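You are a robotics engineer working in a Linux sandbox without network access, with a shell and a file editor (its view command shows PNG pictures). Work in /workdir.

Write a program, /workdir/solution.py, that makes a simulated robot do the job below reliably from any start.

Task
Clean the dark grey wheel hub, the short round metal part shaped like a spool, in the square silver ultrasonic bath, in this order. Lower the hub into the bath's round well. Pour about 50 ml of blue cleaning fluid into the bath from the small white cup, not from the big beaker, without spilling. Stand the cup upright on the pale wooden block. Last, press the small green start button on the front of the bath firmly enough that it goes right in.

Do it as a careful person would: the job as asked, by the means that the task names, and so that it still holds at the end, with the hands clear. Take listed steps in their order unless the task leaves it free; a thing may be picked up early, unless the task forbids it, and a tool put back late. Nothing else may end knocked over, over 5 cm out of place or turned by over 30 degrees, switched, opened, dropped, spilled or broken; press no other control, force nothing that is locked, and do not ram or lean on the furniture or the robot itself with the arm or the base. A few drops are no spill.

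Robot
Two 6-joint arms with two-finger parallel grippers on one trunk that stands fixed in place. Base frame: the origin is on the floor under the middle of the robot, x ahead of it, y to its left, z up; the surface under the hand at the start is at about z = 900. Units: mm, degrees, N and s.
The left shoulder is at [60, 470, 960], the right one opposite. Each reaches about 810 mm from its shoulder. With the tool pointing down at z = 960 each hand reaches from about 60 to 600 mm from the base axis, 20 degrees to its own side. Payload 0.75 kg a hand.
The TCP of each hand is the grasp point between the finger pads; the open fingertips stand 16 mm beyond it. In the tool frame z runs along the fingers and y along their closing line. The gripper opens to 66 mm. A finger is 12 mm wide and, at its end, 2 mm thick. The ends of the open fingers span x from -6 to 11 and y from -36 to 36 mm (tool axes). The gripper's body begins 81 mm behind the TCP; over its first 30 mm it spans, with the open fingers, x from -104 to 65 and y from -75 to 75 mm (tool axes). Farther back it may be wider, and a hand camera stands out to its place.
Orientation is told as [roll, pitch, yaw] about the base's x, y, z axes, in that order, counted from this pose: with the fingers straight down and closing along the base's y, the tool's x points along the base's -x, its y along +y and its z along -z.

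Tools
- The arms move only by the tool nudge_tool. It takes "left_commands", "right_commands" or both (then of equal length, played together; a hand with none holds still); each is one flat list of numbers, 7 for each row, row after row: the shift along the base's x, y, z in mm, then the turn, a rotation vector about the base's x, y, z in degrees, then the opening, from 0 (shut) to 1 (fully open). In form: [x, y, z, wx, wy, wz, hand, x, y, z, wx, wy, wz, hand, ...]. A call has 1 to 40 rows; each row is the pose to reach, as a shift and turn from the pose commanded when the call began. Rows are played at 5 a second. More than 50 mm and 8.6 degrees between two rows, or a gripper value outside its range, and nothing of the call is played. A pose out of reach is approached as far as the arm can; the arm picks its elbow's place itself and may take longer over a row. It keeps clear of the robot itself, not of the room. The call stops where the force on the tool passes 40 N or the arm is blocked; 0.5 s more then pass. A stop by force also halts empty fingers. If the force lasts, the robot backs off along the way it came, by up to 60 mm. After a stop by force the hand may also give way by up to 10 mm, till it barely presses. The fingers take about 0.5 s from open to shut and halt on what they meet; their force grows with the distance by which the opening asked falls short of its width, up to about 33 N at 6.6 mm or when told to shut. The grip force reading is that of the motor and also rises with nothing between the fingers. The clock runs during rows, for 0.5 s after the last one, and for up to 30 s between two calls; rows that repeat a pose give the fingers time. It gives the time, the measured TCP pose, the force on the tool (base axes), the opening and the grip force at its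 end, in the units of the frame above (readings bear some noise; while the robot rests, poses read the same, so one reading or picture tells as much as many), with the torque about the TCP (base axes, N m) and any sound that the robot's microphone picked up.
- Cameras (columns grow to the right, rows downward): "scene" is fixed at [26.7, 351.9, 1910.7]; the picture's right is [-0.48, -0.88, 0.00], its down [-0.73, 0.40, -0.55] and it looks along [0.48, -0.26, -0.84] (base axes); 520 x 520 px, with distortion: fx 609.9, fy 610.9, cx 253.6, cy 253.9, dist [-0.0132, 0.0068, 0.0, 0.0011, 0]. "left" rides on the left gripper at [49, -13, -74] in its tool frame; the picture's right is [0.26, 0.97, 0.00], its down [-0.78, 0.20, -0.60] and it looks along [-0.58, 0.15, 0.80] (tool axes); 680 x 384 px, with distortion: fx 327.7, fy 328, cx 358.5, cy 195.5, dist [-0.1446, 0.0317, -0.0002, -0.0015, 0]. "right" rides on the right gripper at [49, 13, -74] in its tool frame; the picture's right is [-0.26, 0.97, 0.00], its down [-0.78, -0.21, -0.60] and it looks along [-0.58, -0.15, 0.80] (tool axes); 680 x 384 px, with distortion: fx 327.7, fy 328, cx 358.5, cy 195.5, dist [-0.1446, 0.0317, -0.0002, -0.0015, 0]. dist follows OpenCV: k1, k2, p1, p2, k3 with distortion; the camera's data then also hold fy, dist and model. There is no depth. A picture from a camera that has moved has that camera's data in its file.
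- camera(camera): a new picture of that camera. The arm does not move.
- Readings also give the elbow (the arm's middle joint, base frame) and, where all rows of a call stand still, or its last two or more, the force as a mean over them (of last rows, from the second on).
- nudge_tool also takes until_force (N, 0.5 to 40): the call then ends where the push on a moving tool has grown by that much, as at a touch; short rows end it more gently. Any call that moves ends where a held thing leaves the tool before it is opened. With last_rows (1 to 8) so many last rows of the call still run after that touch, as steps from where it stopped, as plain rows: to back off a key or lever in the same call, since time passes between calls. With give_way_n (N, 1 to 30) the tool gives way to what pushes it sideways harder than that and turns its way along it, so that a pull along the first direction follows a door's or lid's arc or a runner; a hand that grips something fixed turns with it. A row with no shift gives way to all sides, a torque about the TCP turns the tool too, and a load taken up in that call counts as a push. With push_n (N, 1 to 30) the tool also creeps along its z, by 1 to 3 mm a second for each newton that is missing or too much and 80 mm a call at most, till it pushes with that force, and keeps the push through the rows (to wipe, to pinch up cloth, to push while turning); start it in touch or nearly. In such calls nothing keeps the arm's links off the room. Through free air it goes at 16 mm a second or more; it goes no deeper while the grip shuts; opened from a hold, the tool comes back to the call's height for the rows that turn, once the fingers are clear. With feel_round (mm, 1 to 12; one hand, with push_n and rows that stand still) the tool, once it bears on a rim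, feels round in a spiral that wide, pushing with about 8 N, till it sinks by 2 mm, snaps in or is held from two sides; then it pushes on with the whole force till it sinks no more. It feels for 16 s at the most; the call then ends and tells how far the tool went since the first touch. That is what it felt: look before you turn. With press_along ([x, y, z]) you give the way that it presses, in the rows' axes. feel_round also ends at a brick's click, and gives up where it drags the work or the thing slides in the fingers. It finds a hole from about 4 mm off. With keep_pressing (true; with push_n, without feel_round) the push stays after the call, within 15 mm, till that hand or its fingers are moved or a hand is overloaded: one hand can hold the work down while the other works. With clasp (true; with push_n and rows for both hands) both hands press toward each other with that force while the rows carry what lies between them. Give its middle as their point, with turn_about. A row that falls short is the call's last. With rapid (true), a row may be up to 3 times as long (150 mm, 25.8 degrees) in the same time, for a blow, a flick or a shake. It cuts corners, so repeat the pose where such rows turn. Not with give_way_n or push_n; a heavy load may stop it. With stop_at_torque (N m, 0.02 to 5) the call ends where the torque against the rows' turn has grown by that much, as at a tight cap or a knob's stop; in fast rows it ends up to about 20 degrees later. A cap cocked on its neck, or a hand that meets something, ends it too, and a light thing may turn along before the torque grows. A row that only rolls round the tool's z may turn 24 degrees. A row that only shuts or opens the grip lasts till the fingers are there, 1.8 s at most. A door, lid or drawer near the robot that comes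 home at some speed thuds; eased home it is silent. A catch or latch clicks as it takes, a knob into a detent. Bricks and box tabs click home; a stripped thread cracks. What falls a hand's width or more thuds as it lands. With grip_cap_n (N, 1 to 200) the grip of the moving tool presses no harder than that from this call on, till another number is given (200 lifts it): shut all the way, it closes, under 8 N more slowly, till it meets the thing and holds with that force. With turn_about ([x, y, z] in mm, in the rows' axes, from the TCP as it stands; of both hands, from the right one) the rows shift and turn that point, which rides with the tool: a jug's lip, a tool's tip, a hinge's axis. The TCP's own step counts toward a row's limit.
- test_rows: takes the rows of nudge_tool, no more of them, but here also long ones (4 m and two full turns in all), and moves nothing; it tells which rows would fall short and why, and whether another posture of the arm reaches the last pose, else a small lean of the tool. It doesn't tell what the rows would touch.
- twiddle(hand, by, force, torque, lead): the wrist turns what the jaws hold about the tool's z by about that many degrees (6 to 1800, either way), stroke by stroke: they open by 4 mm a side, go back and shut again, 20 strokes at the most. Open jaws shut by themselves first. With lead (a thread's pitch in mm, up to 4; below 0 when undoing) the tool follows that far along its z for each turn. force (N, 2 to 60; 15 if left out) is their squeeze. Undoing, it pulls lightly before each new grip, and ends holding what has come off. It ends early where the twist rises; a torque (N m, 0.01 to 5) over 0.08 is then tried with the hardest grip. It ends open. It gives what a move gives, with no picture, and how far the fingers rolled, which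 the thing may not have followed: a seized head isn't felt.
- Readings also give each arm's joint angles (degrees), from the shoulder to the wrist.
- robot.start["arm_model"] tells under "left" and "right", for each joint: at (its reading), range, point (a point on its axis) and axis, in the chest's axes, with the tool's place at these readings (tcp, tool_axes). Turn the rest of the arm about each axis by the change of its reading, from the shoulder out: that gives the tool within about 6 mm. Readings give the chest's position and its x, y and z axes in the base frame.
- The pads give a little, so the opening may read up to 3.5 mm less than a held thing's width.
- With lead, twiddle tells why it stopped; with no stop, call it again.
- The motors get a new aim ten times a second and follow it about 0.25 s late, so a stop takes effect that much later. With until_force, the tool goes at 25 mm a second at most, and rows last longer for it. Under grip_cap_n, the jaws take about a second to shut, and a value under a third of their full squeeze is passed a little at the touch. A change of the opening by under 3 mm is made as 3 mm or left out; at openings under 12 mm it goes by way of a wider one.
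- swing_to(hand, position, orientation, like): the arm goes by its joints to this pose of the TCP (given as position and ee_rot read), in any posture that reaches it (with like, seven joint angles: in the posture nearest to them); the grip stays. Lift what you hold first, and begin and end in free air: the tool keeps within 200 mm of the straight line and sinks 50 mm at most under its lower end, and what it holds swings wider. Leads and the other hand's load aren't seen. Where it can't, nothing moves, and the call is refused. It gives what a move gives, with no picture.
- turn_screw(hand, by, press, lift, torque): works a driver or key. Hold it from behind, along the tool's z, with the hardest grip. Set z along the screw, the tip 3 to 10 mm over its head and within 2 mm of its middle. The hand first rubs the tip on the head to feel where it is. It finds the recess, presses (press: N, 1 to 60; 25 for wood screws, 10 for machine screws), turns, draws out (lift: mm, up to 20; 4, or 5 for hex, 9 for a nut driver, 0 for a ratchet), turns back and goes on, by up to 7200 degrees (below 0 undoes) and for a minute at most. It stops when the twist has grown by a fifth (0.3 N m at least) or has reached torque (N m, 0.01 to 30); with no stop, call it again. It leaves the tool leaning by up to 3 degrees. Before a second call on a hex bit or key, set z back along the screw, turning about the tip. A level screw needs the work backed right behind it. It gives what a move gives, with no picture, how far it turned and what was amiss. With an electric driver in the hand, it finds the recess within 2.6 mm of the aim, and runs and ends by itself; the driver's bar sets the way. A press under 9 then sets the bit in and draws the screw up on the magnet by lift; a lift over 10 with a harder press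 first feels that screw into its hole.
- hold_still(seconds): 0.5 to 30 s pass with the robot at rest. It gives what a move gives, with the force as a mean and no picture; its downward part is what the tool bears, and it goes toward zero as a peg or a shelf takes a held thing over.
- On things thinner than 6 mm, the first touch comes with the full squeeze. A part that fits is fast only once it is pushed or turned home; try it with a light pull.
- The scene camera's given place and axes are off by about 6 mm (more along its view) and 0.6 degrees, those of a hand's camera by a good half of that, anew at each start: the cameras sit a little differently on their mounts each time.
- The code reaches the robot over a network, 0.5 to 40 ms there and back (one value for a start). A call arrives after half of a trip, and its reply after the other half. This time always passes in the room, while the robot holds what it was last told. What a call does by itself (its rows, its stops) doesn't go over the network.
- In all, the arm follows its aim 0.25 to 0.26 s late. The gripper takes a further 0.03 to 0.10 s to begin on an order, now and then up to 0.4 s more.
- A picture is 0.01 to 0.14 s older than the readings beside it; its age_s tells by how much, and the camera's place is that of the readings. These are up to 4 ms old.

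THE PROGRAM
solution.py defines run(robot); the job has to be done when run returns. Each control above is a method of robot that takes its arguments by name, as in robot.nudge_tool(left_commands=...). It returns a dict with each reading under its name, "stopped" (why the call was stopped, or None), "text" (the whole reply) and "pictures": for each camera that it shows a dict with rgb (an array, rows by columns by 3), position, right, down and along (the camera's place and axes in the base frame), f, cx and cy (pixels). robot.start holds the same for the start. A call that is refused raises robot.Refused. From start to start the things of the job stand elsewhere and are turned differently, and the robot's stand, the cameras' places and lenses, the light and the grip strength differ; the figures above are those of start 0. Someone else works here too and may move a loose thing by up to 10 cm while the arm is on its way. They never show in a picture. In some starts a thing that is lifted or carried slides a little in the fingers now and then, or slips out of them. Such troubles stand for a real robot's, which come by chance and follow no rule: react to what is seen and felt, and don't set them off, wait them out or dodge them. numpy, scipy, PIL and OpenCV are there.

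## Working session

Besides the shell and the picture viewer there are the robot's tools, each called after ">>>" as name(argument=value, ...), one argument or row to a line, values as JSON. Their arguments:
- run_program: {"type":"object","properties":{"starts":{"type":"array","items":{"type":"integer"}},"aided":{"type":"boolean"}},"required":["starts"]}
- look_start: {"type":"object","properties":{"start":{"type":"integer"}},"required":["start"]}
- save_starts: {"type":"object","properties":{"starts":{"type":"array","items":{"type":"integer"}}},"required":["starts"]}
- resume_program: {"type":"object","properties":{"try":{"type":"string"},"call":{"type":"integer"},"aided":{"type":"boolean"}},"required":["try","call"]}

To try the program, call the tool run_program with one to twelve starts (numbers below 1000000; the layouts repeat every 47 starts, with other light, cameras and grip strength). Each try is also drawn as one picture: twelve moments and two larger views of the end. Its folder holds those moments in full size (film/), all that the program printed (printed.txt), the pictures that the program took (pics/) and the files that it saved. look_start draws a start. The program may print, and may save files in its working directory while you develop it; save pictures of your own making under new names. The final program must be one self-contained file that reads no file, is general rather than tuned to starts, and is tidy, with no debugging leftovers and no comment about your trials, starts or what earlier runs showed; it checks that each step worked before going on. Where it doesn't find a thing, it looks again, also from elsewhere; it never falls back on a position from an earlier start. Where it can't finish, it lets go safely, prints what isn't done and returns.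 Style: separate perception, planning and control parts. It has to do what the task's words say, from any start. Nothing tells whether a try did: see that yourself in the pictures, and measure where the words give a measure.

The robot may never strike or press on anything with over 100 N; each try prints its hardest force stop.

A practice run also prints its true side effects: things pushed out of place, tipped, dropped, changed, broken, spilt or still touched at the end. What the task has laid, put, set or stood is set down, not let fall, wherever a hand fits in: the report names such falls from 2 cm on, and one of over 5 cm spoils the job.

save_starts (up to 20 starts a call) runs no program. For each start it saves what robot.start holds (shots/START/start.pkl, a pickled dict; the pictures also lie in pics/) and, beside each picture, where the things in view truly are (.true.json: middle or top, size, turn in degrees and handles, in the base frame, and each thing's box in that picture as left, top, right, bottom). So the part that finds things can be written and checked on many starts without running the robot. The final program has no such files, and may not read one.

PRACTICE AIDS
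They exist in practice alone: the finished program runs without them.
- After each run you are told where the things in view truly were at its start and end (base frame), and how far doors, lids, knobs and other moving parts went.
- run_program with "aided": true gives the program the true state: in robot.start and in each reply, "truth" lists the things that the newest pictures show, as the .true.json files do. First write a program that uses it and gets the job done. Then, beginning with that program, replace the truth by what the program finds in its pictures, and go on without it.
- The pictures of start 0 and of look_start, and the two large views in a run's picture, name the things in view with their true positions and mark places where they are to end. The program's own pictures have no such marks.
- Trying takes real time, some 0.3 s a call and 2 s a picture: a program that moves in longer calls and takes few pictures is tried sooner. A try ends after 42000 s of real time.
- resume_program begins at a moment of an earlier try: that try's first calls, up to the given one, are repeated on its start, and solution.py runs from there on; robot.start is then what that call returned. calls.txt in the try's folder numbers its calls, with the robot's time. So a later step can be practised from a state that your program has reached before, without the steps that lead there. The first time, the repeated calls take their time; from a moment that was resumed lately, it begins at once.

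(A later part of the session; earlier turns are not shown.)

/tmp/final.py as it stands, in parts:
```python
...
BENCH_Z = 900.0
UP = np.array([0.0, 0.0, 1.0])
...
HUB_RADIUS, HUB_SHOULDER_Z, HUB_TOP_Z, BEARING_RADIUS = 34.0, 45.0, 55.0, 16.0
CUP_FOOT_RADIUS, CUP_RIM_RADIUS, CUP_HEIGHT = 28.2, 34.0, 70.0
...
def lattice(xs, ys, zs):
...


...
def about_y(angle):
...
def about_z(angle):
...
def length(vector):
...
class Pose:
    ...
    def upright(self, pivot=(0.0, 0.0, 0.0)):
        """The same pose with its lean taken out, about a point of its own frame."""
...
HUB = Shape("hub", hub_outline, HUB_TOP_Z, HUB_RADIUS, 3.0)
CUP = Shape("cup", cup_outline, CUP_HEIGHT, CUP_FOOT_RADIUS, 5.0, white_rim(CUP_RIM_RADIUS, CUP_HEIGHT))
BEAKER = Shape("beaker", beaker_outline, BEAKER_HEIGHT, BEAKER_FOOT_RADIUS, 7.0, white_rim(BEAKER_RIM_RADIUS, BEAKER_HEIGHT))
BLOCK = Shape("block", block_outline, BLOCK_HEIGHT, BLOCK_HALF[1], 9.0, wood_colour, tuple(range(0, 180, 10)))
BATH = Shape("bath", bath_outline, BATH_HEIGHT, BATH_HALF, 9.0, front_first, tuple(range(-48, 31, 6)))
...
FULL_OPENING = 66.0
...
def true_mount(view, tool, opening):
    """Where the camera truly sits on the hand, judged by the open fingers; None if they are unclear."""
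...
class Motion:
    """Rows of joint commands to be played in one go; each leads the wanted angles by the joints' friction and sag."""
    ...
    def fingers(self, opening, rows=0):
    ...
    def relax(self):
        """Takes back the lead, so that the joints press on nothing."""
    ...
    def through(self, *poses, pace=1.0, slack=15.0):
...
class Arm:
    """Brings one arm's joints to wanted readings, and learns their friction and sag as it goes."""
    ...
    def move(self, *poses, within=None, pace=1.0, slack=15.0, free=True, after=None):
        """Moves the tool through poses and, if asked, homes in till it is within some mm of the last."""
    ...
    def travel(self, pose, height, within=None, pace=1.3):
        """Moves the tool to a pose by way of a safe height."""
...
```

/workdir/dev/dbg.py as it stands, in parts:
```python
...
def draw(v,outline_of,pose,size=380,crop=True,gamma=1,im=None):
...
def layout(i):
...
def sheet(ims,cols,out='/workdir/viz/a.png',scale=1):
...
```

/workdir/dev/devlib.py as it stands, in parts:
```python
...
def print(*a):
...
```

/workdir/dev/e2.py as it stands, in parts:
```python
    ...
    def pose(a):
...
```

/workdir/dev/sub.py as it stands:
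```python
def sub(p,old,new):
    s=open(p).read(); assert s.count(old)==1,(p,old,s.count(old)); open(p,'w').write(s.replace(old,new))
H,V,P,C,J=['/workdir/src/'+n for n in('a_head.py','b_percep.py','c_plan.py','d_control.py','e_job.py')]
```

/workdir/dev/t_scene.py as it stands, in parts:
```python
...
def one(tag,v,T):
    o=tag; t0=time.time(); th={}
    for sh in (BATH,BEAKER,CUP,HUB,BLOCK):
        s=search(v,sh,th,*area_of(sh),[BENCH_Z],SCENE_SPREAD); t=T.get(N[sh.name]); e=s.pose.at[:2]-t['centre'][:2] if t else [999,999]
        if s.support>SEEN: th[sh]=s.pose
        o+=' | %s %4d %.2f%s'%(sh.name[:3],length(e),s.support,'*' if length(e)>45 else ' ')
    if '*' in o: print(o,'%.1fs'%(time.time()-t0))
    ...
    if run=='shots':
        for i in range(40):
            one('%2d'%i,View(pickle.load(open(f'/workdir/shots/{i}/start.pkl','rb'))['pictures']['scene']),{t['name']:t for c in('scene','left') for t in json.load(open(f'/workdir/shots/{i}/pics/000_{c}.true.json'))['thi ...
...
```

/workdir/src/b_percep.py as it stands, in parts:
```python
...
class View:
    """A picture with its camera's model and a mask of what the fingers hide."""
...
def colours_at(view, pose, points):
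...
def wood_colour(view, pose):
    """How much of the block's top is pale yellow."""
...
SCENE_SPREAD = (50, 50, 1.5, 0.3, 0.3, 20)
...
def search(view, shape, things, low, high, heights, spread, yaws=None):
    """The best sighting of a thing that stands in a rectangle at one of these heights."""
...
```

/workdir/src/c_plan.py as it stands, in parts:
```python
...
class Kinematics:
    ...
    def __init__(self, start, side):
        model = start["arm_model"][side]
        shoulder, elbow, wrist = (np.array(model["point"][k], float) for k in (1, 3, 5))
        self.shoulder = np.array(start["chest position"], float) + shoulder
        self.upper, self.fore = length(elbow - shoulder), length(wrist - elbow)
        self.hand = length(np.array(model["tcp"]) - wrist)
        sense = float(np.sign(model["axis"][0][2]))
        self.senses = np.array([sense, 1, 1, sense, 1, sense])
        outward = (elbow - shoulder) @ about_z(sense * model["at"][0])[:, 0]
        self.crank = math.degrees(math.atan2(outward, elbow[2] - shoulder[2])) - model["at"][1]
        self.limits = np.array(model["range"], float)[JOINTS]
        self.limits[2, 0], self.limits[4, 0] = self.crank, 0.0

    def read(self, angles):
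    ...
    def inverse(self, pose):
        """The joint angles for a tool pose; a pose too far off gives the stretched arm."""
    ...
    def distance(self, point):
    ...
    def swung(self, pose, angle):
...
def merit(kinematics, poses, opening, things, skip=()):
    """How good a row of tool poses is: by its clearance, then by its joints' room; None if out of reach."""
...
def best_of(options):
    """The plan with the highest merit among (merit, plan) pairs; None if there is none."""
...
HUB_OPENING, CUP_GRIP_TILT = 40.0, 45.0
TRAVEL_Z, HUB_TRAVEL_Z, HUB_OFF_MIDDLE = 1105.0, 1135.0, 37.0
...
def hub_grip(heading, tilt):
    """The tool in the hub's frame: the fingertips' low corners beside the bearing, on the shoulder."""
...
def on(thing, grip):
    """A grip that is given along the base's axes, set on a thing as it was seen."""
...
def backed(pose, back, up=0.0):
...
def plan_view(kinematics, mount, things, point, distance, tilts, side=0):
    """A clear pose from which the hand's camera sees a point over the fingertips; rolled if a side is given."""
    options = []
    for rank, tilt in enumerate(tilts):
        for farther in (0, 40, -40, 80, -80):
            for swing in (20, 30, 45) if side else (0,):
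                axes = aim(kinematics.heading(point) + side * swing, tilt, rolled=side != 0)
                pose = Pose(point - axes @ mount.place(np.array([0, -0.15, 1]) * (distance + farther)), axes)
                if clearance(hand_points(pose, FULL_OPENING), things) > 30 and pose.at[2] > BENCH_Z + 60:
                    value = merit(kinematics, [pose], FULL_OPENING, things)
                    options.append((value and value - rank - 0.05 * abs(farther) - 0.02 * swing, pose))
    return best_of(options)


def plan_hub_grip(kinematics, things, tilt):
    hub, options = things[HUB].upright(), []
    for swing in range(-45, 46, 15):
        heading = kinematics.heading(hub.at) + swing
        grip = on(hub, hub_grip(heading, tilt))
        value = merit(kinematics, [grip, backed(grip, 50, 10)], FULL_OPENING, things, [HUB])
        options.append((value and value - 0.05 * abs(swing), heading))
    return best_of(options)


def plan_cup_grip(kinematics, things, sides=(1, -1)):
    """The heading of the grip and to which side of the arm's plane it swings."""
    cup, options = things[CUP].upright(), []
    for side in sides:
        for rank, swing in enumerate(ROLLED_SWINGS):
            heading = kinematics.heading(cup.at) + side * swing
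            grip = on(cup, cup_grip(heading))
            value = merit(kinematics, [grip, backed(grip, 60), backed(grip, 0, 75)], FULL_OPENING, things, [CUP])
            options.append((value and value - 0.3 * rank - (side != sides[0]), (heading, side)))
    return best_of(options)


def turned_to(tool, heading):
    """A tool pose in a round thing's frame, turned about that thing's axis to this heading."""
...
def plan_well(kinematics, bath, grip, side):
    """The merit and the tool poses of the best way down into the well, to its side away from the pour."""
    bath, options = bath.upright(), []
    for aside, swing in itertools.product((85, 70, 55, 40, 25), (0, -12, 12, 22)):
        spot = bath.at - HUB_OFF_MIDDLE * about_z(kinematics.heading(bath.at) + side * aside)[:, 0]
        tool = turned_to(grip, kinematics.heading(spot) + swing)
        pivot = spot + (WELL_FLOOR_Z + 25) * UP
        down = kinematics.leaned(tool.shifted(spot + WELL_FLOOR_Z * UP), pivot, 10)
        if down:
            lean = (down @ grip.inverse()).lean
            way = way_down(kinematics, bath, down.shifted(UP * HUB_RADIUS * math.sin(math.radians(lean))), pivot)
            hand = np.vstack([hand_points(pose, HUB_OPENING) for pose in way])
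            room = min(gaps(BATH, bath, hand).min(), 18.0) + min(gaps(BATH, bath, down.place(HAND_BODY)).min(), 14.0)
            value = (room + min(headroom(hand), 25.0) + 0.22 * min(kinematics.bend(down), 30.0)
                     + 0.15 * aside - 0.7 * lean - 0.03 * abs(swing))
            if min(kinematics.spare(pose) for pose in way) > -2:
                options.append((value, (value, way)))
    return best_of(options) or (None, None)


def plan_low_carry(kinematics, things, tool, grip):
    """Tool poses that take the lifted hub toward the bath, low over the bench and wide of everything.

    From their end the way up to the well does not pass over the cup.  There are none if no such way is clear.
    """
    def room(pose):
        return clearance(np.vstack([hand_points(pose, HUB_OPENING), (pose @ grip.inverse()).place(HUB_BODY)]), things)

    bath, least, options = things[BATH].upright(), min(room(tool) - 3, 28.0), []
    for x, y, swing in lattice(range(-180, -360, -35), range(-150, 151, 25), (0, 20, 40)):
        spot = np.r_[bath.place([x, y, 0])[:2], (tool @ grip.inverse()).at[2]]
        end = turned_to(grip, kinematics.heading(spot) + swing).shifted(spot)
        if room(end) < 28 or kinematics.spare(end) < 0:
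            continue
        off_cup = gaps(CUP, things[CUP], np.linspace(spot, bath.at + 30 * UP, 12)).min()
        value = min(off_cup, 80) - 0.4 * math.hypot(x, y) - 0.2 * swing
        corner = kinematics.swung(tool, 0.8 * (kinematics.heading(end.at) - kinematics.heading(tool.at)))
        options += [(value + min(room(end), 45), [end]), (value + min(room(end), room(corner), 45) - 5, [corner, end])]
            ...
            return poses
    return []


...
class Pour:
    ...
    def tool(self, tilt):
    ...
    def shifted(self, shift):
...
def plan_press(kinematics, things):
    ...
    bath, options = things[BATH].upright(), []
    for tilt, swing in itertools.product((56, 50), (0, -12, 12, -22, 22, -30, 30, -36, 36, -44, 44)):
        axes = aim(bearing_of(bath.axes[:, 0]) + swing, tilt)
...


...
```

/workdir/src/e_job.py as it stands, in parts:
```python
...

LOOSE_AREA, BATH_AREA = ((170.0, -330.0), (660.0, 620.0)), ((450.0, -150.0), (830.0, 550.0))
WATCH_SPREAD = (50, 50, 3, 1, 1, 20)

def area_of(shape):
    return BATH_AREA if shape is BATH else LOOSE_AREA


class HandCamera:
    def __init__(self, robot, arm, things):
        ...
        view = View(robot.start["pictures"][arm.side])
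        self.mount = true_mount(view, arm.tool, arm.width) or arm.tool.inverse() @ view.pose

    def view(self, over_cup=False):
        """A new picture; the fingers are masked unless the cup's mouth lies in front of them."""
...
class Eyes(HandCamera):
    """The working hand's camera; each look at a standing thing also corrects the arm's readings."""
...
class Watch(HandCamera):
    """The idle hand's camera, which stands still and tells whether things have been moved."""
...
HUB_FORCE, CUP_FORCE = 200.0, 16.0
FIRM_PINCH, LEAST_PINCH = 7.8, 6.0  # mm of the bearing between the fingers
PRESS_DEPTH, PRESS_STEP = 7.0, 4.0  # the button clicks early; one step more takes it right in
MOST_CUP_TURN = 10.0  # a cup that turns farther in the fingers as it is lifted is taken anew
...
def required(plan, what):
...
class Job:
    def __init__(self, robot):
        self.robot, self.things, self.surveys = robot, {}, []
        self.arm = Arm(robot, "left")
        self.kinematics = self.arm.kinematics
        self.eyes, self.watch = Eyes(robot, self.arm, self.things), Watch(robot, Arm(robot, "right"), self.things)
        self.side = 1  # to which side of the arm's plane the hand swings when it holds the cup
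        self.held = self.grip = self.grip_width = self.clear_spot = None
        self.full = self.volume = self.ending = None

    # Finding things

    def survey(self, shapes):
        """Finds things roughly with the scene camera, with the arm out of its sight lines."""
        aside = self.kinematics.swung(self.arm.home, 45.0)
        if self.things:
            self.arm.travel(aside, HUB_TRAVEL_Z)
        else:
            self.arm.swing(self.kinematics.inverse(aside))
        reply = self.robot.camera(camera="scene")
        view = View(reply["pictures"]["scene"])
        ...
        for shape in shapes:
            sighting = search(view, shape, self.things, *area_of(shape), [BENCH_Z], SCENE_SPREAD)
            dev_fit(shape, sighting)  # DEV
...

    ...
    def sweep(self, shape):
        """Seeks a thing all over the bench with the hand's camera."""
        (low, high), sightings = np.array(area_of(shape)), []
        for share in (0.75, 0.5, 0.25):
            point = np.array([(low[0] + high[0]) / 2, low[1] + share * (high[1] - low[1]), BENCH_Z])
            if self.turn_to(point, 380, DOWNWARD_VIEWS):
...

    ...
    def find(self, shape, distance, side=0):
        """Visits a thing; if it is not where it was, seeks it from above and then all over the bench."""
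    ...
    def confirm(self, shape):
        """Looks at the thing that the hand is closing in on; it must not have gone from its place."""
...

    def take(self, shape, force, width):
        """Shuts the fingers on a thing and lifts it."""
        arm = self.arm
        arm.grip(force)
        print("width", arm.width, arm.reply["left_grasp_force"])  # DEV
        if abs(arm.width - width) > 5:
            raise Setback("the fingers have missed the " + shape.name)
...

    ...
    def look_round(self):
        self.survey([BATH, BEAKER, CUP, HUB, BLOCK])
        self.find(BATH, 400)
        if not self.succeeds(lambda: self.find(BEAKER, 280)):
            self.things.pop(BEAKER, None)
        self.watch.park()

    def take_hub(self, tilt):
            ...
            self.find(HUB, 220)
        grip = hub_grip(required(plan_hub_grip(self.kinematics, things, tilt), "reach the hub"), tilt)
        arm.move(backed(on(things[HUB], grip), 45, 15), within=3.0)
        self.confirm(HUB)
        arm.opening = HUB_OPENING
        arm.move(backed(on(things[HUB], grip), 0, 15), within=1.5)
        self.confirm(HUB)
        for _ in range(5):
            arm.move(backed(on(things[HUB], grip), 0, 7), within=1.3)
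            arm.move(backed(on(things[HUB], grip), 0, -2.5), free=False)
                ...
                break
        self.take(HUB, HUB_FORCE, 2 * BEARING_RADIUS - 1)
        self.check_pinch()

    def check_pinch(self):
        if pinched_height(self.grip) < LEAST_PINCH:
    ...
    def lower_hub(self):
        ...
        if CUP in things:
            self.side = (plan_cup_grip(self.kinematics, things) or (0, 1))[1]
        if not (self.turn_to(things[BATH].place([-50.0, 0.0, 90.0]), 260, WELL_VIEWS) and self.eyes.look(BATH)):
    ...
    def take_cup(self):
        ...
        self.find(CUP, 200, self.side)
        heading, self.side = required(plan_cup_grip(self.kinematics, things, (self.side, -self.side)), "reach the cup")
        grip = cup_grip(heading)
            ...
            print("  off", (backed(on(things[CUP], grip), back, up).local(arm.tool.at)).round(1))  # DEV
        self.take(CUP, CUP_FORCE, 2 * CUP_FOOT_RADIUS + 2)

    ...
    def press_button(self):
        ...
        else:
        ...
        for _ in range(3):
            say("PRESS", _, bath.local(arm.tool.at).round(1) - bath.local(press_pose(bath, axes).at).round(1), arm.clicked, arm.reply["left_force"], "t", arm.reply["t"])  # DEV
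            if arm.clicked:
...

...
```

```bash
cd /workdir && cat > /tmp/e.py <<'E'
exec(open('/workdir/dev/sub.py').read())
sub(P,'''        self.upper, self.fore = length(elbow''','''        self.flank = int(np.sign(self.shoulder[1]))  # 1 for the left arm, -1 for the right
        self.upper, self.fore = length(elbow''')
sub(P,'''def plan_hub_grip(kinematics, things, tilt):
    hub, options = things[HUB].upright(), []
    for swing in range(-45, 46, 15):
        heading = kinematics.heading(hub.at) + swing
        grip = on(hub, hub_grip(heading, tilt))
        value = merit(kinematics, [grip, backed(grip, 50, 10)], FULL_OPENING, things, [HUB])
        options.append((value and value - 0.05 * abs(swing), heading))
    return best_of(options)


def plan_cup_grip(kinematics, things, sides=(1, -1)):
    """The heading of the grip and to which side of the arm's plane it swings."""
    cup, options = things[CUP].upright(), []
    for side in sides:
''','''def plan_hub_grips(kinematics, things, tilt):
    """Three neighbouring grips; the bearing is not quite round, and one of them takes it across its narrowest width."""
    hub, options = things[HUB].upright(), []
    for swing in range(-45, 46, 15):
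        grips = [hub_grip(kinematics.heading(hub.at) + swing + turned, tilt) for turned in (0, 15, -15)]
        poses = [on(hub, grip) for grip in grips]
        value = merit(kinematics, [backed(poses[0], 50, 10), *poses], FULL_OPENING, things, [HUB])
        options.append((value and value - 0.05 * abs(swing), grips))
    return best_of(options)


def plan_cup_grip(kinematics, things, favoured):
    """The heading of the grip and to which side of the arm's plane it swings."""
    cup, options = things[CUP].upright(), []
    for side in (1, -1):
''')
sub(P,"(side != sides[0])","(side != favoured)")
sub(P,"tool = turned_to(grip, kinematics.heading(spot) + swing)\n        pivot","tool = turned_to(grip, kinematics.heading(spot) + kinematics.flank * swing)\n        pivot")
sub(P,"end = turned_to(grip, kinematics.heading(spot) + swing).shifted(spot)","end = turned_to(grip, kinematics.heading(spot) + kinematics.flank * swing).shifted(spot)")
sub(P,"itertools.product((56, 50), (0,","itertools.product((56, 50, 44), (0,")
sub(P,'''    options = []
    for place, heading, pitch in itertools.product(([230, 40, 270], [330, 20, 300]), range(50, 101, 5), range(110, 141, 5)):
        along = about_z(heading) @ about_y(pitch) @ UP
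''','''    inward, options = -kinematics.flank, []
    places = [230, 40 * inward, 270], [330, 20 * inward, 300]
    for place, heading, pitch in itertools.product(places, range(50, 101, 5), range(110, 141, 5)):
        along = about_z(inward * heading) @ about_y(pitch) @ UP
''')
sub(J,"((170.0, -330.0), (660.0, 620.0)), ((450.0, -150.0), (830.0, 550.0))","((170.0, -600.0), (660.0, 600.0)), ((450.0, -500.0), (830.0, 500.0))")
sub(J,"self.mount = true_mount(view, arm.tool, arm.width) or arm.tool.inverse() @ view.pose","self.mount = true_mount(view, arm.home, FULL_OPENING) or arm.home.inverse() @ view.pose")
sub(J,'''        self.arm = Arm(robot, "left")
        self.kinematics = self.arm.kinematics
        self.eyes, self.watch = Eyes(robot, self.arm, self.things), Watch(robot, Arm(robot, "right"), self.things)
        self.side = 1  # to which side of the arm's plane the hand swings when it holds the cup
        self.held = self.grip = self.grip_width = self.clear_spot = None
        self.full = self.volume = self.ending = None

    # Finding things

    def survey(self, shapes):
        """Finds things roughly with the scene camera, with the arm out of its sight lines."""
        aside = self.kinematics.swung(self.arm.home, 45.0)
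        if self.things:
            self.arm.travel(aside, HUB_TRAVEL_Z)
        else:
            self.arm.swing(self.kinematics.inverse(aside))
''','''        self.assign(Arm(robot, "left"), Arm(robot, "right"))
        self.held = self.grip = self.grip_width = self.clear_spot = None
        self.full = self.volume = self.ending = None

    def assign(self, working, watching):
        self.arm, self.kinematics = working, working.kinematics
        self.eyes, self.watch = Eyes(self.robot, working, self.things), Watch(self.robot, watching, self.things)
        self.side = self.kinematics.flank  # to which side of the arm's plane the hand swings when it holds the cup

    def hand_over(self):
        """Lets the other arm work if that is nearer to the bath; tells whether it is."""
        other, bath = self.watch.arm, self.things.get(BATH)
        if not bath or other.kinematics.distance(bath.at) >= self.kinematics.distance(bath.at):
            return False
        self.step_aside()
        self.assign(other, self.arm)
        other.swing(other.command)
        return True

    def step_aside(self):
        aside = self.kinematics.swung(self.arm.home, 45.0 * self.kinematics.flank)
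        if self.surveys:
            self.arm.travel(aside, HUB_TRAVEL_Z)
        else:
            self.arm.swing(self.kinematics.inverse(aside))

    # Finding things

    def survey(self, shapes):
        """Finds things roughly with the scene camera, with the arm out of its sight lines."""
        self.step_aside()
''')
sub(J,"        for share in (0.75, 0.5, 0.25):\n","        for share in 0.5 + self.kinematics.flank * np.array([0.3, 0.1, -0.1, -0.3]):\n")
sub(J,'''        self.survey([BATH, BEAKER, CUP, HUB, BLOCK])
        self.find(BATH, 400)
''','''        self.survey([BATH, BEAKER, CUP, HUB, BLOCK])
        self.hand_over()
        self.find(BATH, 400)
        if self.hand_over():
            self.find(BATH, 400)
''')
sub(J,'''    def take(self, shape, force, width):
        """Shuts the fingers on a thing and lifts it."""
        arm = self.arm
        arm.grip(force)
        print("width", arm.width, arm.reply["left_grasp_force"])  # DEV
''','''    def lift(self, shape, width):
        """Lifts the thing that the fingers have shut on."""
        arm = self.arm
        print("width", arm.width, arm.reply[arm.side + "_grasp_force"])  # DEV
''')
sub(J,'''        grip = hub_grip(required(plan_hub_grip(self.kinematics, things, tilt), "reach the hub"), tilt)
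        arm.move(backed(on(things[HUB], grip), 45, 15), within=3.0)
        self.confirm(HUB)
        arm.opening = HUB_OPENING
        arm.move(backed(on(things[HUB], grip), 0, 15), within=1.5)
        self.confirm(HUB)
        for _ in range(5):
''','''        grips = required(plan_hub_grips(self.kinematics, things, tilt), "reach the hub")
        arm.move(backed(on(things[HUB], grips[0]), 45, 15), within=3.0)
        self.confirm(HUB)
        for grip in grips:
            opened = Motion(arm).relax().fingers(HUB_OPENING, 2)
            arm.move(backed(on(things[HUB], grip), 0, 15), within=1.5, after=opened.through(backed(arm.tool, 0, 6)))
            self.confirm(HUB)
            self.straddle_bearing(grip)
            arm.grip(HUB_FORCE)
            say("  closed on", arm.width)  # DEV
            if arm.width < BEARING_FLATS:
                break
        self.lift(HUB, 2 * BEARING_RADIUS - 1)
        self.check_pinch()

    def straddle_bearing(self, grip):
        """Sets the open fingertips down on the hub's shoulder, as deep beside the bearing as they go."""
        arm, things = self.arm, self.things
        for _ in range(5):
''')
sub(J,'''                break
        self.take(HUB, HUB_FORCE, 2 * BEARING_RADIUS - 1)
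        self.check_pinch()
''','''                break
''')
sub(J,"self.side = (plan_cup_grip(self.kinematics, things) or (0, 1))[1]","self.side = (plan_cup_grip(self.kinematics, things, self.side) or (0, self.side))[1]")
sub(J,"plan_cup_grip(self.kinematics, things, (self.side, -self.side))","plan_cup_grip(self.kinematics, things, self.side)")
sub(J,"        self.take(CUP, CUP_FORCE, 2 * CUP_FOOT_RADIUS + 2)","        arm.grip(CUP_FORCE)\n        self.lift(CUP, 2 * CUP_FOOT_RADIUS + 2)")
sub(J,"PRESS_DEPTH, PRESS_STEP = 7.0, 4.0","PRESS_DEPTH, PRESS_STEP = 7.0, 5.0")
sub(J,"PRESS_DEPTH, PRESS_STEP =","BEARING_FLATS = 29.8  # the opening reads less than this where the fingers lie flat on the bearing\nPRESS_DEPTH, PRESS_STEP =")
sub(J,'arm.reply["left_force"]','arm.reply[arm.side + "_force"]')
E
python3 /tmp/e.py && sed -i 's/for i in range(40):/for i in [*range(47),93,140,187]:/' dev/t_scene.py && time python3 dev/t_scene.py shots 25 27 30; grep -n '"left\|left_' src/*.py
```

```text
 2 | bat   41 0.51  | bea  141 0.41* | cup   44 0.89  | hub   38 0.68  | blo   40 0.77  2.4s
 3 | bat    9 0.90  | bea  893 0.41* | cup    9 0.89  | hub    7 0.73  | blo   10 0.93  2.4s
 5 | bat   14 0.82  | bea  136 0.36* | cup   13 0.90  | hub   10 0.73  | blo   11 0.87  2.4s
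 7 | bat   15 0.75  | bea  149 0.40* | cup   14 0.90  | hub   14 0.69  | blo   17 0.88  2.4s
 8 | bat    9 0.64  | bea   97 0.39* | cup   13 0.90  | hub   13 0.69  | blo   16 0.94  2.4s
 9 | bat   15 0.75  | bea  155 0.45* | cup   14 0.87  | hub   14 0.75  | blo   12 0.95  2.4s
11 | bat    3 0.76  | bea  862 0.23* | cup    4 0.92  | hub    3 0.79  | blo    3 0.97  2.4s
12 | bat   20 0.73  | bea  215 0.37* | cup   19 0.93  | hub   16 0.74  | blo   17 0.85  2.4s
13 | bat    9 0.77  | bea  247 0.35* | cup   10 0.95  | hub   11 0.66  | blo   10 0.94  2.5s
19 | bat    5 0.72  | bea  276 0.39* | cup    8 0.85  | hub    8 0.78  | blo   10 0.86  2.5s
20 | bat    9 0.80  | bea  315 0.44* | cup    9 0.88  | hub    6 0.71  | blo   11 0.90  2.3s
21 | bat   20 0.67  | bea  527 0.37* | cup   19 0.78  | hub   15 0.75  | blo  198 0.59* 2.4s
22 | bat   11 0.53  | bea  196 0.34* | cup   10 0.82  | hub    9 0.76  | blo   10 0.80  2.4s
23 | bat   24 0.76  | bea  238 0.35* | cup   24 0.95  | hub   19 0.74  | blo   24 0.88  2.3s
27 | bat    1 0.91  | bea  774 0.34* | cup    1 0.79  | hub    2 0.77  | blo    2 0.84  2.4s
29 | bat   31 0.54  | bea  156 0.44* | cup   13 0.88  | hub   11 0.73  | blo    6 0.96  2.4s
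32 | bat   19 0.85  | bea  200 0.37* | cup   15 0.92  | hub   15 0.77  | blo   13 1.00  2.3s
35 | bat   10 0.91  | bea  176 0.35* | cup   12 0.85  | hub  733 0.47* | blo   12 0.85  2.3s
36 | bat   25 0.92  | bea  898 0.42* | cup   23 0.95  | hub   21 0.72  | blo   24 0.88  2.3s
41 | bat   17 0.79  | bea  997 0.39* | cup   18 0.90  | hub   18 0.74  | blo   18 0.87  2.4s
44 | bat   15 0.71  | bea  160 0.23* | cup   13 0.88  | hub   12 0.76  | blo   14 0.86  2.4s
45 | bat   15 0.89  | bea  198 0.31* | cup   15 0.86  | hub   14 0.71  | blo   18 0.86  2.4s
140 | bat   28 0.81  | bea  291 0.43* | cup   24 0.76  | hub   22 0.63  | blo   24 0.90  2.3s
025_start12:17 | bat   20 0.92  | bea   17 0.94  | cup   19 0.93  | hub  598 0.42* | blo   17 0.85  2.3s
025_start12:25 | bat   20 0.91  | bea   17 0.94  | cup   19 0.93  | hub  514 0.39* | blo   17 0.86  2.4s
025_start12:33 | bat   20 0.92  | bea   17 0.94  | cup   19 0.93  | hub  597 0.39* | blo   17 0.85  2.4s
025_start12:41 | bat   20 0.91  | bea   17 0.94  | cup   19 0.93  | hub  514 0.41* | blo   17 0.85  2.4s
027_start14:19 | bat    7 0.90  | bea    9 0.94  | cup    8 0.97  | hub  467 0.47* | blo   13 0.11  2.4s
027_start17:0 | bat    8 0.77  | bea 1412 0.89* | cup    8 0.81  | hub    5 0.72  | blo    7 0.84  2.3s
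027_start29:0 | bat   33 0.50  | bea  155 0.46* | cup   13 0.89  | hub   11 0.73  | blo    7 0.96  2.4s
027_start29:2 | bat   34 0.48  | bea  179 0.43* | cup   13 0.89  | hub   12 0.72  | blo    6 0.96  2.5s
027_start31:24 | bat    4 0.72  | bea    2 0.91  | cup    3 0.86  | hub  459 0.47* | blo    5 0.94  2.4s
src/d_control.py:176:                if "left the tool" in reason or self.reply["stopped"] or self.q[2] - self.kinematics.crank > 65:
src/e_job.py:155:        self.assign(Arm(robot, "left"), Arm(robot, "right"))
real	3m34.088s
user	3m23.028s
sys	0m11.165s
```

```bash
cd /workdir && cat > /tmp/a.py <<'E'
exec(open('/workdir/dev/dbg.py').read())
ims=[]
for i in (21,35):
    s,T=layout(i); v=View(s['pictures']['scene'])
    for area in (((170.0, -330.0), (660.0, 620.0)),LOOSE_AREA):
        th={BATH:T[BATH],CUP:T[CUP]}
        for sh in (HUB,BLOCK):
            r=search(v,sh,th,*area,[BENCH_Z],SCENE_SPREAD); print(i,sh.name,r.pose.at.round(),round(r.support,2),T[sh].at)
    ims.append(draw(v,BLOCK.outline,r.pose,crop=False))
sheet(ims,2)
E
python3 /tmp/a.py; sed -n '/^def edge_scores/,/^SCENE_SPREAD/p' src/b_percep.py
```

```text
21 hub [339. 177. 900.] 0.75 [326. 185. 900.]
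21 block [ 215. -202.  900.] 0.59 [367. -75. 900.]
21 hub [339. 177. 900.] 0.75 [326. 185. 900.]
21 block [ 215. -202.  900.] 0.59 [367. -75. 900.]
35 hub [595. 270. 900.] 0.42 [249. 165. 900.]
35 block [ 454. -127.  900.] 0.85 [ 464. -120.  900.]
35 hub [ 175. -570.  900.] 0.51 [249. 165. 900.]
35 block [ 454. -127.  900.] 0.85 [ 464. -120.  900.]
def edge_scores(view, shape, pose, places, blur):
    """How well a thing's outline, turned as in this pose, follows the picture's edges at each of these places."""
    outline, scores = shape.outline(pose.local(view.pose.at))[::2], 0.0
    normals = trace(view, pose, outline)[1] @ [1, -1j]
    rows, columns = view.index(view.project(places[..., None, :] + outline[:, :3] @ pose.axes.T))
    for mix in np.unique(outline[:, 6]).astype(int):
        chosen = outline[:, 6] == mix
        agreement = view.edge_directions(mix, blur)[rows[..., chosen], columns[..., chosen]] * normals[chosen]
        scores = scores + (agreement ** 2 if mix == EITHER else agreement).real.sum(-1) / len(outline)
    return scores


def candidates(view, shape, low, high, heights, yaws, things):
    """The upright poses in a rectangle, clear of the other known things, whose outlines best follow the picture's edges."""
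    blur = max(0.4 * shape.grain * view.scale(np.r_[(low + high) / 2, heights[0] + shape.height]), 0.5)
    tile = int(100 / shape.grain)
    xs, ys = (np.arange(a, b + 1, shape.grain) for a, b in zip(low, high))
    scores = np.zeros((len(heights), len(yaws), len(xs), len(ys)), np.float32)
    for h, w, i, j in np.ndindex(len(heights), len(yaws), -(-len(xs) // tile), -(-len(ys) // tile)):
        part = (slice(i * tile, (i + 1) * tile), slice(j * tile, (j + 1) * tile))
        grid = np.stack(np.meshgrid(xs[part[0]], ys[part[1]], [heights[h]], indexing="ij"), -1)[:, :, 0]
        scores[h, w, part[0], part[1]] = edge_scores(view, shape, standing(*grid.mean((0, 1)), yaws[w]), grid, blur)
    for other, pose in things.items():
        if other is not shape and abs(pose.at[2] - heights[0]) < 25:
            scores[:, :, np.hypot(xs[:, None] - pose.at[0], ys - pose.at[1]) < 0.8 * (shape.radius + other.radius)] = -1
    poses = []
    for _ in range(6):
        h, w, i, j = np.unravel_index(scores.argmax(), scores.shape)
        poses.append(standing(xs[i], ys[j], heights[h], yaws[w]))
        scores[:, :, max(i - 2, 0):i + 3, max(j - 2, 0):j + 3] = -1
    return poses


SCENE_SPREAD = (50, 50, 1.5, 0.3, 0.3, 20)
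```

View /workdir/viz/a.png

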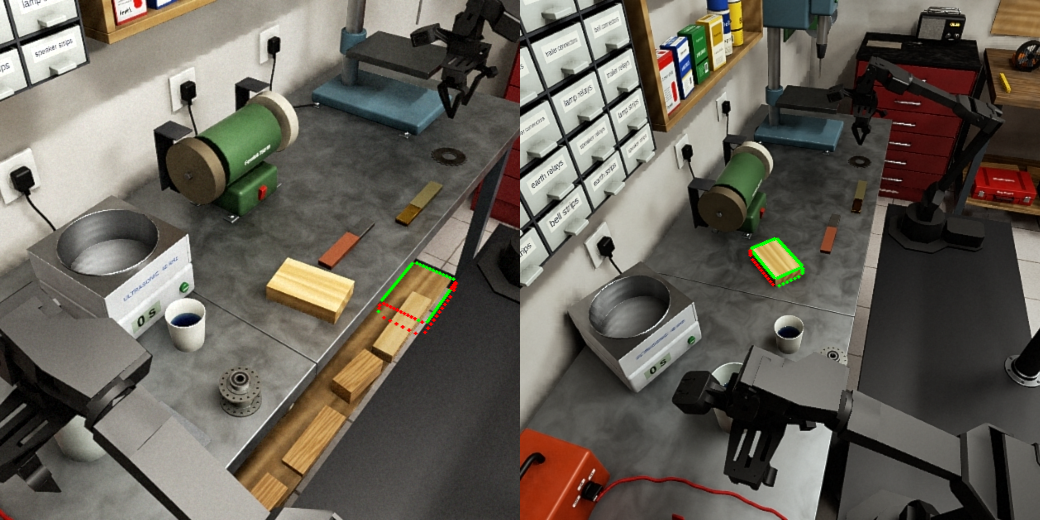

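```bash
cd /workdir && cat > /tmp/e.py <<'E'
exec(open('/workdir/dev/sub.py').read())
sub(V,"    for _ in range(6):\n        h, w, i, j","    for _ in range(6 if np.max(high - low) < 300 else 20):\n        h, w, i, j")
sub(J,'''LOOSE_AREA, BATH_AREA = ((170.0, -600.0), (660.0, 600.0)), ((450.0, -500.0), (830.0, 500.0))''','''LOOSE_AREA, BATH_AREA = np.array([(170.0, -475.0), (660.0, 475.0)]), np.array([(450.0, -500.0), (830.0, 500.0)])''')
sub(J,'''def area_of(shape):
    return BATH_AREA if shape is BATH else LOOSE_AREA
''','''def area_of(shape, flank):
    """Where on the bench a thing is sought; the small things toward the working arm's side."""
    return BATH_AREA if shape is BATH else LOOSE_AREA + [0.0, 145.0 * flank]
''')
sub(J,'''        other.swing(other.command)
        return True
''','''        self.survey([BATH, BEAKER, CUP, HUB, BLOCK])
        return True
''')
sub(J,"        if self.surveys:\n","        if length(self.arm.tool.at - self.arm.home.at) > 5:\n")
sub(J,"*area_of(shape), [BENCH_Z], SCENE_SPREAD)","*area_of(shape, self.kinematics.flank), [BENCH_Z], SCENE_SPREAD)")
sub(J,"np.array(area_of(shape)), []","area_of(shape, self.kinematics.flank), []")
sub(J,"0.5 + self.kinematics.flank * np.array([0.3, 0.1, -0.1, -0.3]):","(0.75, 0.5, 0.25):")
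E
python3 /tmp/e.py && sed -i 's/\*area_of(sh)/*area_of(sh,1 if T[N["bath"]]["centre"][1]>0 else -1)/; s/if length(e)>45 else/if t and length(e)>45 and (s.support>SEEN or sh is not BEAKER) else/' dev/t_scene.py && (python3 dev/t_scene.py shots & python3 dev/t_scene.py 25 27 & python3 dev/t_scene.py 30 28 22 & wait)
```

```text
022_start14:18 | bat    7 0.90  | bea    9 0.95  | cup    8 0.97  | hub  503 0.56* | blo   15 0.14  4.7s
025_start12:17 | bat   20 0.92  | bea   17 0.94  | cup   19 0.93  | hub  598 0.42* | blo   17 0.85  5.2s
025_start12:25 | bat   20 0.91  | bea   17 0.94  | cup   19 0.93  | hub  597 0.43* | blo   17 0.86  4.8s
025_start12:33 | bat   20 0.92  | bea   17 0.94  | cup   19 0.93  | hub  429 0.44* | blo   17 0.85  5.0s
025_start12:41 | bat   20 0.91  | bea   17 0.94  | cup   19 0.93  | hub  497 0.42* | blo   17 0.85  5.0s
027_start14:19 | bat    7 0.90  | bea    9 0.94  | cup    8 0.97  | hub  506 0.57* | blo  703 0.15* 4.6s
027_start29:0 | bat   33 0.50  | bea  181 0.52* | cup   13 0.89  | hub   11 0.73  | blo    7 0.96  4.6s
027_start31:24 | bat    4 0.72  | bea    2 0.91  | cup    3 0.86  | hub  375 0.43* | blo    5 0.94  3.0s
21 | bat   20 0.67  | bea  704 0.39  | cup   19 0.78  | hub   15 0.75  | blo  198 0.59* 5.0s
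35 | bat   10 0.91  | bea  430 0.41  | cup   12 0.85  | hub  484 0.44* | blo   12 0.85  2.8s
```

```bash
cd /workdir && cat > /tmp/a.py <<'E'
exec(open('/workdir/dev/dbg.py').read())
s,T=layout(21); v=View(s['pictures']['scene'])
r=search(v,BLOCK,{},T[BLOCK].at[:2]-40,T[BLOCK].at[:2]+40,[900.],SCENE_SPREAD); print(r, wood_colour(v,r.pose))
print(colours_at(v,r.pose,lattice((-40,0,40),(-20,0,20),(34,))))
sheet([draw(v,BLOCK.outline,r.pose)],1)
for i in [*range(47),93,140,187]:
    s,T=layout(i); v=View(s['pictures']['scene'])
    r=search(v,replace(BLOCK,looks=any_looks),{},T[BLOCK].at[:2]-45,T[BLOCK].at[:2]+45,[900.],SCENE_SPREAD)
    c=np.median(colours_at(v,r.pose,lattice((-40,0,40),(-20,0,20),(34,))),0)
    if wood_colour(v,r.pose)<.95: print(i,round(r.support,2),round(wood_colour(v,r.pose),2),c.round())
E
sed -n '/^class View/,/def scale/p;/^def colours_at/,/^HUB = /p' src/b_percep.py; python3 /tmp/a.py; grep -h "block" runs/*_start21/out.txt | head
```

```text
class View:
    """A picture with its camera's model and a mask of what the fingers hide."""

    def __init__(self, picture):
        self.rgb = np.asarray(picture["rgb"], np.float32)
        self.smooth = cv2.GaussianBlur(self.rgb, (0, 0), 0.7)
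        u, _, v = np.linalg.svd(np.array([picture[k] for k in ("right", "down", "along")], float).T)
        self.pose = Pose(np.array(picture["position"], float), u @ v)
        self.focal = np.array([picture["f"], picture.get("fy", picture["f"])], float)
        self.centre = np.array([picture["cx"], picture["cy"]], float)
        self.dist = [float(k) for k in picture.get("dist", [0.0] * 5)]
        self.free = np.zeros(self.rgb.shape[:2], np.uint8)
        self.free[3:-3, 3:-3] = 1
        self.gradients = {}

    def project(self, points):
        seen = self.pose.local(points)
        depth = np.maximum(seen[..., 2], 1.0)
        x, y = np.clip(seen[..., 0] / depth, -3, 3), np.clip(seen[..., 1] / depth, -3, 3)
        k1, k2, p1, p2, k3 = self.dist
        r = x * x + y * y
        gain = 1 + r * (k1 + r * (k2 + r * k3))
        return np.stack([x * gain + 2 * p1 * x * y + p2 * (r + 2 * x * x),
                         y * gain + p1 * (r + 2 * y * y) + 2 * p2 * x * y], -1) * self.focal + self.centre

    def index(self, pixels):
        """Rows and columns; pixels off the picture go to its masked border."""
        rows, columns = self.free.shape
        return (np.clip(pixels[..., 1] + 0.5, 0, rows - 1).astype(int),
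                np.clip(pixels[..., 0] + 0.5, 0, columns - 1).astype(int))

    def shows(self, pixels):
        return self.free[self.index(pixels)] > 0

    def hide(self, points):
        """Masks the convex hull of these points."""
        hull = cv2.convexHull(np.clip(self.project(points), -5000, 5000).astype(np.int32))
        cv2.fillConvexPoly(self.free, hull, 0)

    def scale(self, point):
def colours_at(view, pose, points):
    pixels = view.project(pose.place(points))
    return view.sample(pixels[view.shows(pixels)])


def any_looks(view, pose):
    return 1.0


def front_first(view, pose):
    """The bath's square top fits four ways round; its front is the side toward the robot."""
    return float(-52 < bearing_of(pose.axes[:, 0]) < 36)


def wood_colour(view, pose):
    """How much of the block's top is pale yellow."""
    shares = np.linspace(-0.85, 0.85, 7)
    points = [(x * BLOCK_HALF[0], y * BLOCK_HALF[1], BLOCK_HEIGHT) for x in shares for y in shares]
    red, green, blue = colours_at(view, pose, points).T
    return float(np.mean((blue < 0.85 * red) & (green > 0.66 * red) & (red > 110))) if len(red) else 0.0


def white_rim(radius, height):
    def share(view, pose):
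        colours = colours_at(view, pose, ring(radius - 1.5, height - 0.5, BRIGHT)[:, :3])
        least = 35 if length(view.pose.at - pose.at) < HAND_SHADE else 80
        white = (colours.min(1) > 0.7 * colours.max(1)) & (colours.max(1) > least)
        return float(white.mean()) if len(white) else 0.0
    return share


@dataclass(frozen=True)
class Shape:
    name: str
    outline: object
    height: float
    radius: float  # of a circle within its foot
    grain: float  # step of the search for it
    likeness: object = any_looks  # from 0 to 1, by what the outline does not tell
    yaws: tuple = (0.0,)

    @property
    def pivot(self):
        return UP * self.height


HUB = Shape("hub", hub_outline, HUB_TOP_Z, HUB_RADIUS, 3.0)
Sighting(pose=Pose(at=array([384.9592891 , -92.15896035, 900.14153947]), axes=array([[ 0.98403134, -0.17799485, -0.00040268],
       [ 0.17799511,  0.98403109,  0.00073813],
       [ 0.00026487, -0.00079802,  0.99999965]])), support=0.5813953280448914, in_view=1.0, doubt=array([0.95946488, 1.60214802, 1.48494707, 0.29505348, 0.29262121, 1.01357958])) 1.0
[[244.28922 213.25607 129.62268]
 [246.73126 218.02354 146.21352]
 [241.3458  212.09354 138.04832]
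 [239.67412 207.68886 127.74175]
 [247.36624 219.00955 148.25185]
 [245.3821  215.42685 140.54239]
 [237.97682 207.9139  125.01346]
 [243.85191 216.0535  144.99855]
 [250.61629 227.63525 158.84265]]
 p0 scene block  at [384.9 -91.9 900.2] lean 0.1 sup 0.59 view 1.00 true [367.0, -75.0, 917.0] err [ 18. -17.   0.]
 p17 left block  at [363.3 -75.1 898.1] lean 0.5 sup 0.99 view 0.93 true [367.0, -75.0, 917.0] err [-4. -0. -2.]
 p18 right block note at [375.7 -78.7 903.4] lean 0.5 sup 0.84 view 1.00 true [367.0, -75.0, 917.0] err [ 9. -4.  3.]
 p30 right block check at [362.7 -73.8 898.8] lean 0.2 sup 0.85 view 1.00 true [367.0, -75.0, 917.0] err [-4.  1. -1.]
 p33 right block check at [362.7 -73.4 898. ] lean 0.0 sup 0.78 view 0.90 true [367.0, -75.0, 917.0] err [-4.  2. -2.]
The hub is in the bath, the fluid poured, the cup on the block and the bath started.Traceback (most recent call last):
  File "/tmp/a.py", line 8, in <module>
    r=search(v,replace(BLOCK,looks=any_looks),{},T[BLOCK].at[:2]-45,T[BLOCK].at[:2]+45,[900.],SCENE_SPREAD)
               ~~~~~~~^^^^^^^^^^^^^^^^^^^^^^^
    return _replace(obj, **changes)
    return self.__class__(**changes)
           ~~~~~~~~~~~~~~^^^^^^^^^^^
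TypeError: Shape.__init__() got an unexpected keyword argument 'looks'
```

View /workdir/viz/a.png

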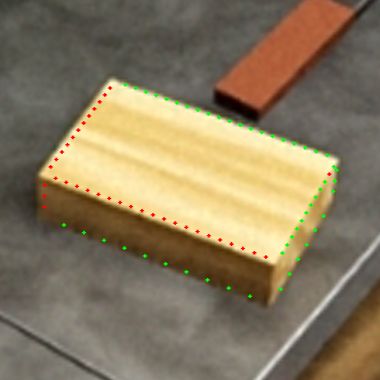

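```bash
cd /workdir && sed -n '6,10p;/    def scale/,/^HAND_SHADE/p;/^def box_sides/,/^def button_outline/p;/^def nearest_edges/,/^def edge_scores/p' src/b_percep.py
```

```text
BRIGHT, DARK, WOOD, GREEN, EITHER = range(5)
MIXES = np.array([[0.33, 0.34, 0.33], [-0.33, -0.34, -0.33], [1.2, 0.0, -0.9],
                  [-1.0, 2.0, -1.0], [0.33, 0.34, 0.33]], np.float32)
FAINT_EDGE = 0.02
NOISE_FLOOR = 25.0
    def scale(self, point):
        """Pixels per mm at this point."""
        return self.focal[0] / max(length(point - self.pose.at), 40.0)

    def sample(self, pixels):
        """RGB at fractional pixels."""
        where = [pixels[..., 1], pixels[..., 0]]
        return np.stack([map_coordinates(self.smooth[..., k], where, order=1, mode="nearest")
                         for k in range(3)], -1)

    def edge_directions(self, mix, blur):
        """The gradient of a colour mix as complex numbers, of size 1 at clear edges."""
        if (mix, blur) not in self.gradients:
            rows, columns = np.gradient(cv2.GaussianBlur(np.log(self.smooth + NOISE_FLOOR) @ MIXES[mix], (0, 0), blur))
            gradient = (columns + 1j * rows) * math.hypot(blur, 1.0)
            self.gradients[mix, blur] = (gradient / np.hypot(np.abs(gradient), 2 * FAINT_EDGE) * self.free).astype(np.complex64)
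        return self.gradients[mix, blur]


# ----------------------------------------------------------------------------
# Perception: outlines
#
# An outline is an array with a row for each sample of a visible edge: the
# point, the edge's direction (inner side to the left, as seen) and the colour
# mix.  The functions take the camera's place in the thing's own frame, whose
# origin is the middle of its foot.
# ----------------------------------------------------------------------------

HAND_SHADE = 155.0  # a thing nearer than this to the hand's camera may lie in the hand's shade
def box_sides(half, eye):
    """For each side of a box, counter-clockwise from the -x side: its two foot corners and if it shows."""
    corners = np.array([[-1, 1, 0], [-1, -1, 0], [1, -1, 0], [1, 1, 0]]) * [half[0], half[1], 0.0]
    pairs = zip(corners, np.roll(corners, -1, 0))
    return [(a, b, np.dot(eye - a, np.cross(b - a, UP)) > 0) for a, b in pairs]


def block_outline(eye):
    sides, top, edges = box_sides(BLOCK_HALF, eye), UP * BLOCK_HEIGHT, []
    for k, (a, b, shows) in enumerate(sides):
        count = int(length(b - a) / 7)
        edges.append(line(a + top, b + top, BRIGHT if shows else WOOD, count))
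        if shows:
            edges.append(line(a, b, WOOD, count // 2))
        if shows != sides[k - 1][2]:
            edges.append(line(a + top, a, WOOD, 3) if shows else line(a, a + top, WOOD, 3))
    return np.vstack(edges)


def button_outline(eye):
def nearest_edges(view, pixels, normals, mixes, reach):
    """Along each normal, the offset in pixels and the strength of the likeliest edge."""
    steps = np.arange(-math.ceil(reach) - 1, math.ceil(reach) + 1.1, 0.5)
    places = pixels[:, None] + steps[None, :, None] * normals[:, None]
    colours = view.sample(places)
    tones = (colours * MIXES[mixes][:, None]).sum(2) / (colours.mean((1, 2))[:, None] + NOISE_FLOOR)
    slopes = (tones[:, 4:] - tones[:, :-4]) / 2
    slopes[mixes == EITHER] = np.abs(slopes[mixes == EITHER])
    steps = steps[2:-2]
    peaks = np.zeros_like(slopes, bool)
    peaks[:, 1:-1] = (slopes[:, 1:-1] >= slopes[:, :-2]) & (slopes[:, 1:-1] > slopes[:, 2:])
    peaks &= view.shows(places[:, 2:-2])
    merit = np.sqrt(np.maximum(slopes, 0)) * peaks * np.exp(-(steps / reach) ** 2)
    best, rows = np.clip(merit.argmax(1), 1, len(steps) - 2), np.arange(len(pixels))
    before, at, after = (slopes[rows, best + k] for k in (-1, 0, 1))
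    fraction = np.clip(0.5 * (after - before) / np.maximum(2 * at - before - after, 1e-6), -0.5, 0.5)
    return steps[best] + 0.5 * fraction, np.where(merit.max(1) > 0, at, 0.0)


def fit(view, outline_of, pivot, guess, spread, reach):
    """Moves a pose till its outline lies on the picture's edges.

    spread is how far the guess may be off in each of its six freedoms (mm and
    degrees), reach how far from the outline edges are looked for at first (pixels).
    """
    six, spread = np.zeros(6), np.array(spread, float)
    for span in [max(reach * 0.7 ** k, 2.0) for k in range(8)]:
        pose = guess.nudged(six, pivot)
        outline = outline_of(pose.local(view.pose.at))
        pixels, normals = trace(view, pose, outline)
        shown = view.shows(pixels)
        if shown.sum() < 12:
            return Sighting(pose, doubt=spread)
        outline, pixels, normals = outline[shown], pixels[shown], normals[shown]
        offsets, strengths = nearest_edges(view, pixels, normals, outline[:, 6].astype(int), span)
        slopes = np.stack([((view.project(guess.nudged(six + 0.05 * step, pivot).place(outline[:, :3])) - pixels)
                            * normals).sum(1) / 0.05 for step in np.eye(6)], 1)
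        trust, change = np.clip(strengths / FAINT_EDGE - 0.5, 0, 1.5), np.zeros(6)
        for width in (span, span / 2, span / 3, span / 3):
            weights = 0.3 * trust / (1 + ((offsets - slopes @ change) / width) ** 2) ** 2
            covariance = np.linalg.inv((slopes.T * weights) @ slopes + np.diag(spread ** -2))
            change = covariance @ ((slopes.T * weights) @ offsets - six * spread ** -2)
        six += change
    tolerance = np.clip(0.35 * view.scale(pose.place(pivot)), 1.0, 1.6)
    hits = (np.abs(offsets - slopes @ change) < tolerance) * np.clip(strengths / FAINT_EDGE - 0.5, 0, 1)
    return Sighting(guess.nudged(six, pivot), float(hits.mean()), float(shown.mean()), np.sqrt(np.diag(covariance)))


def edge_scores(view, shape, pose, places, blur):
```

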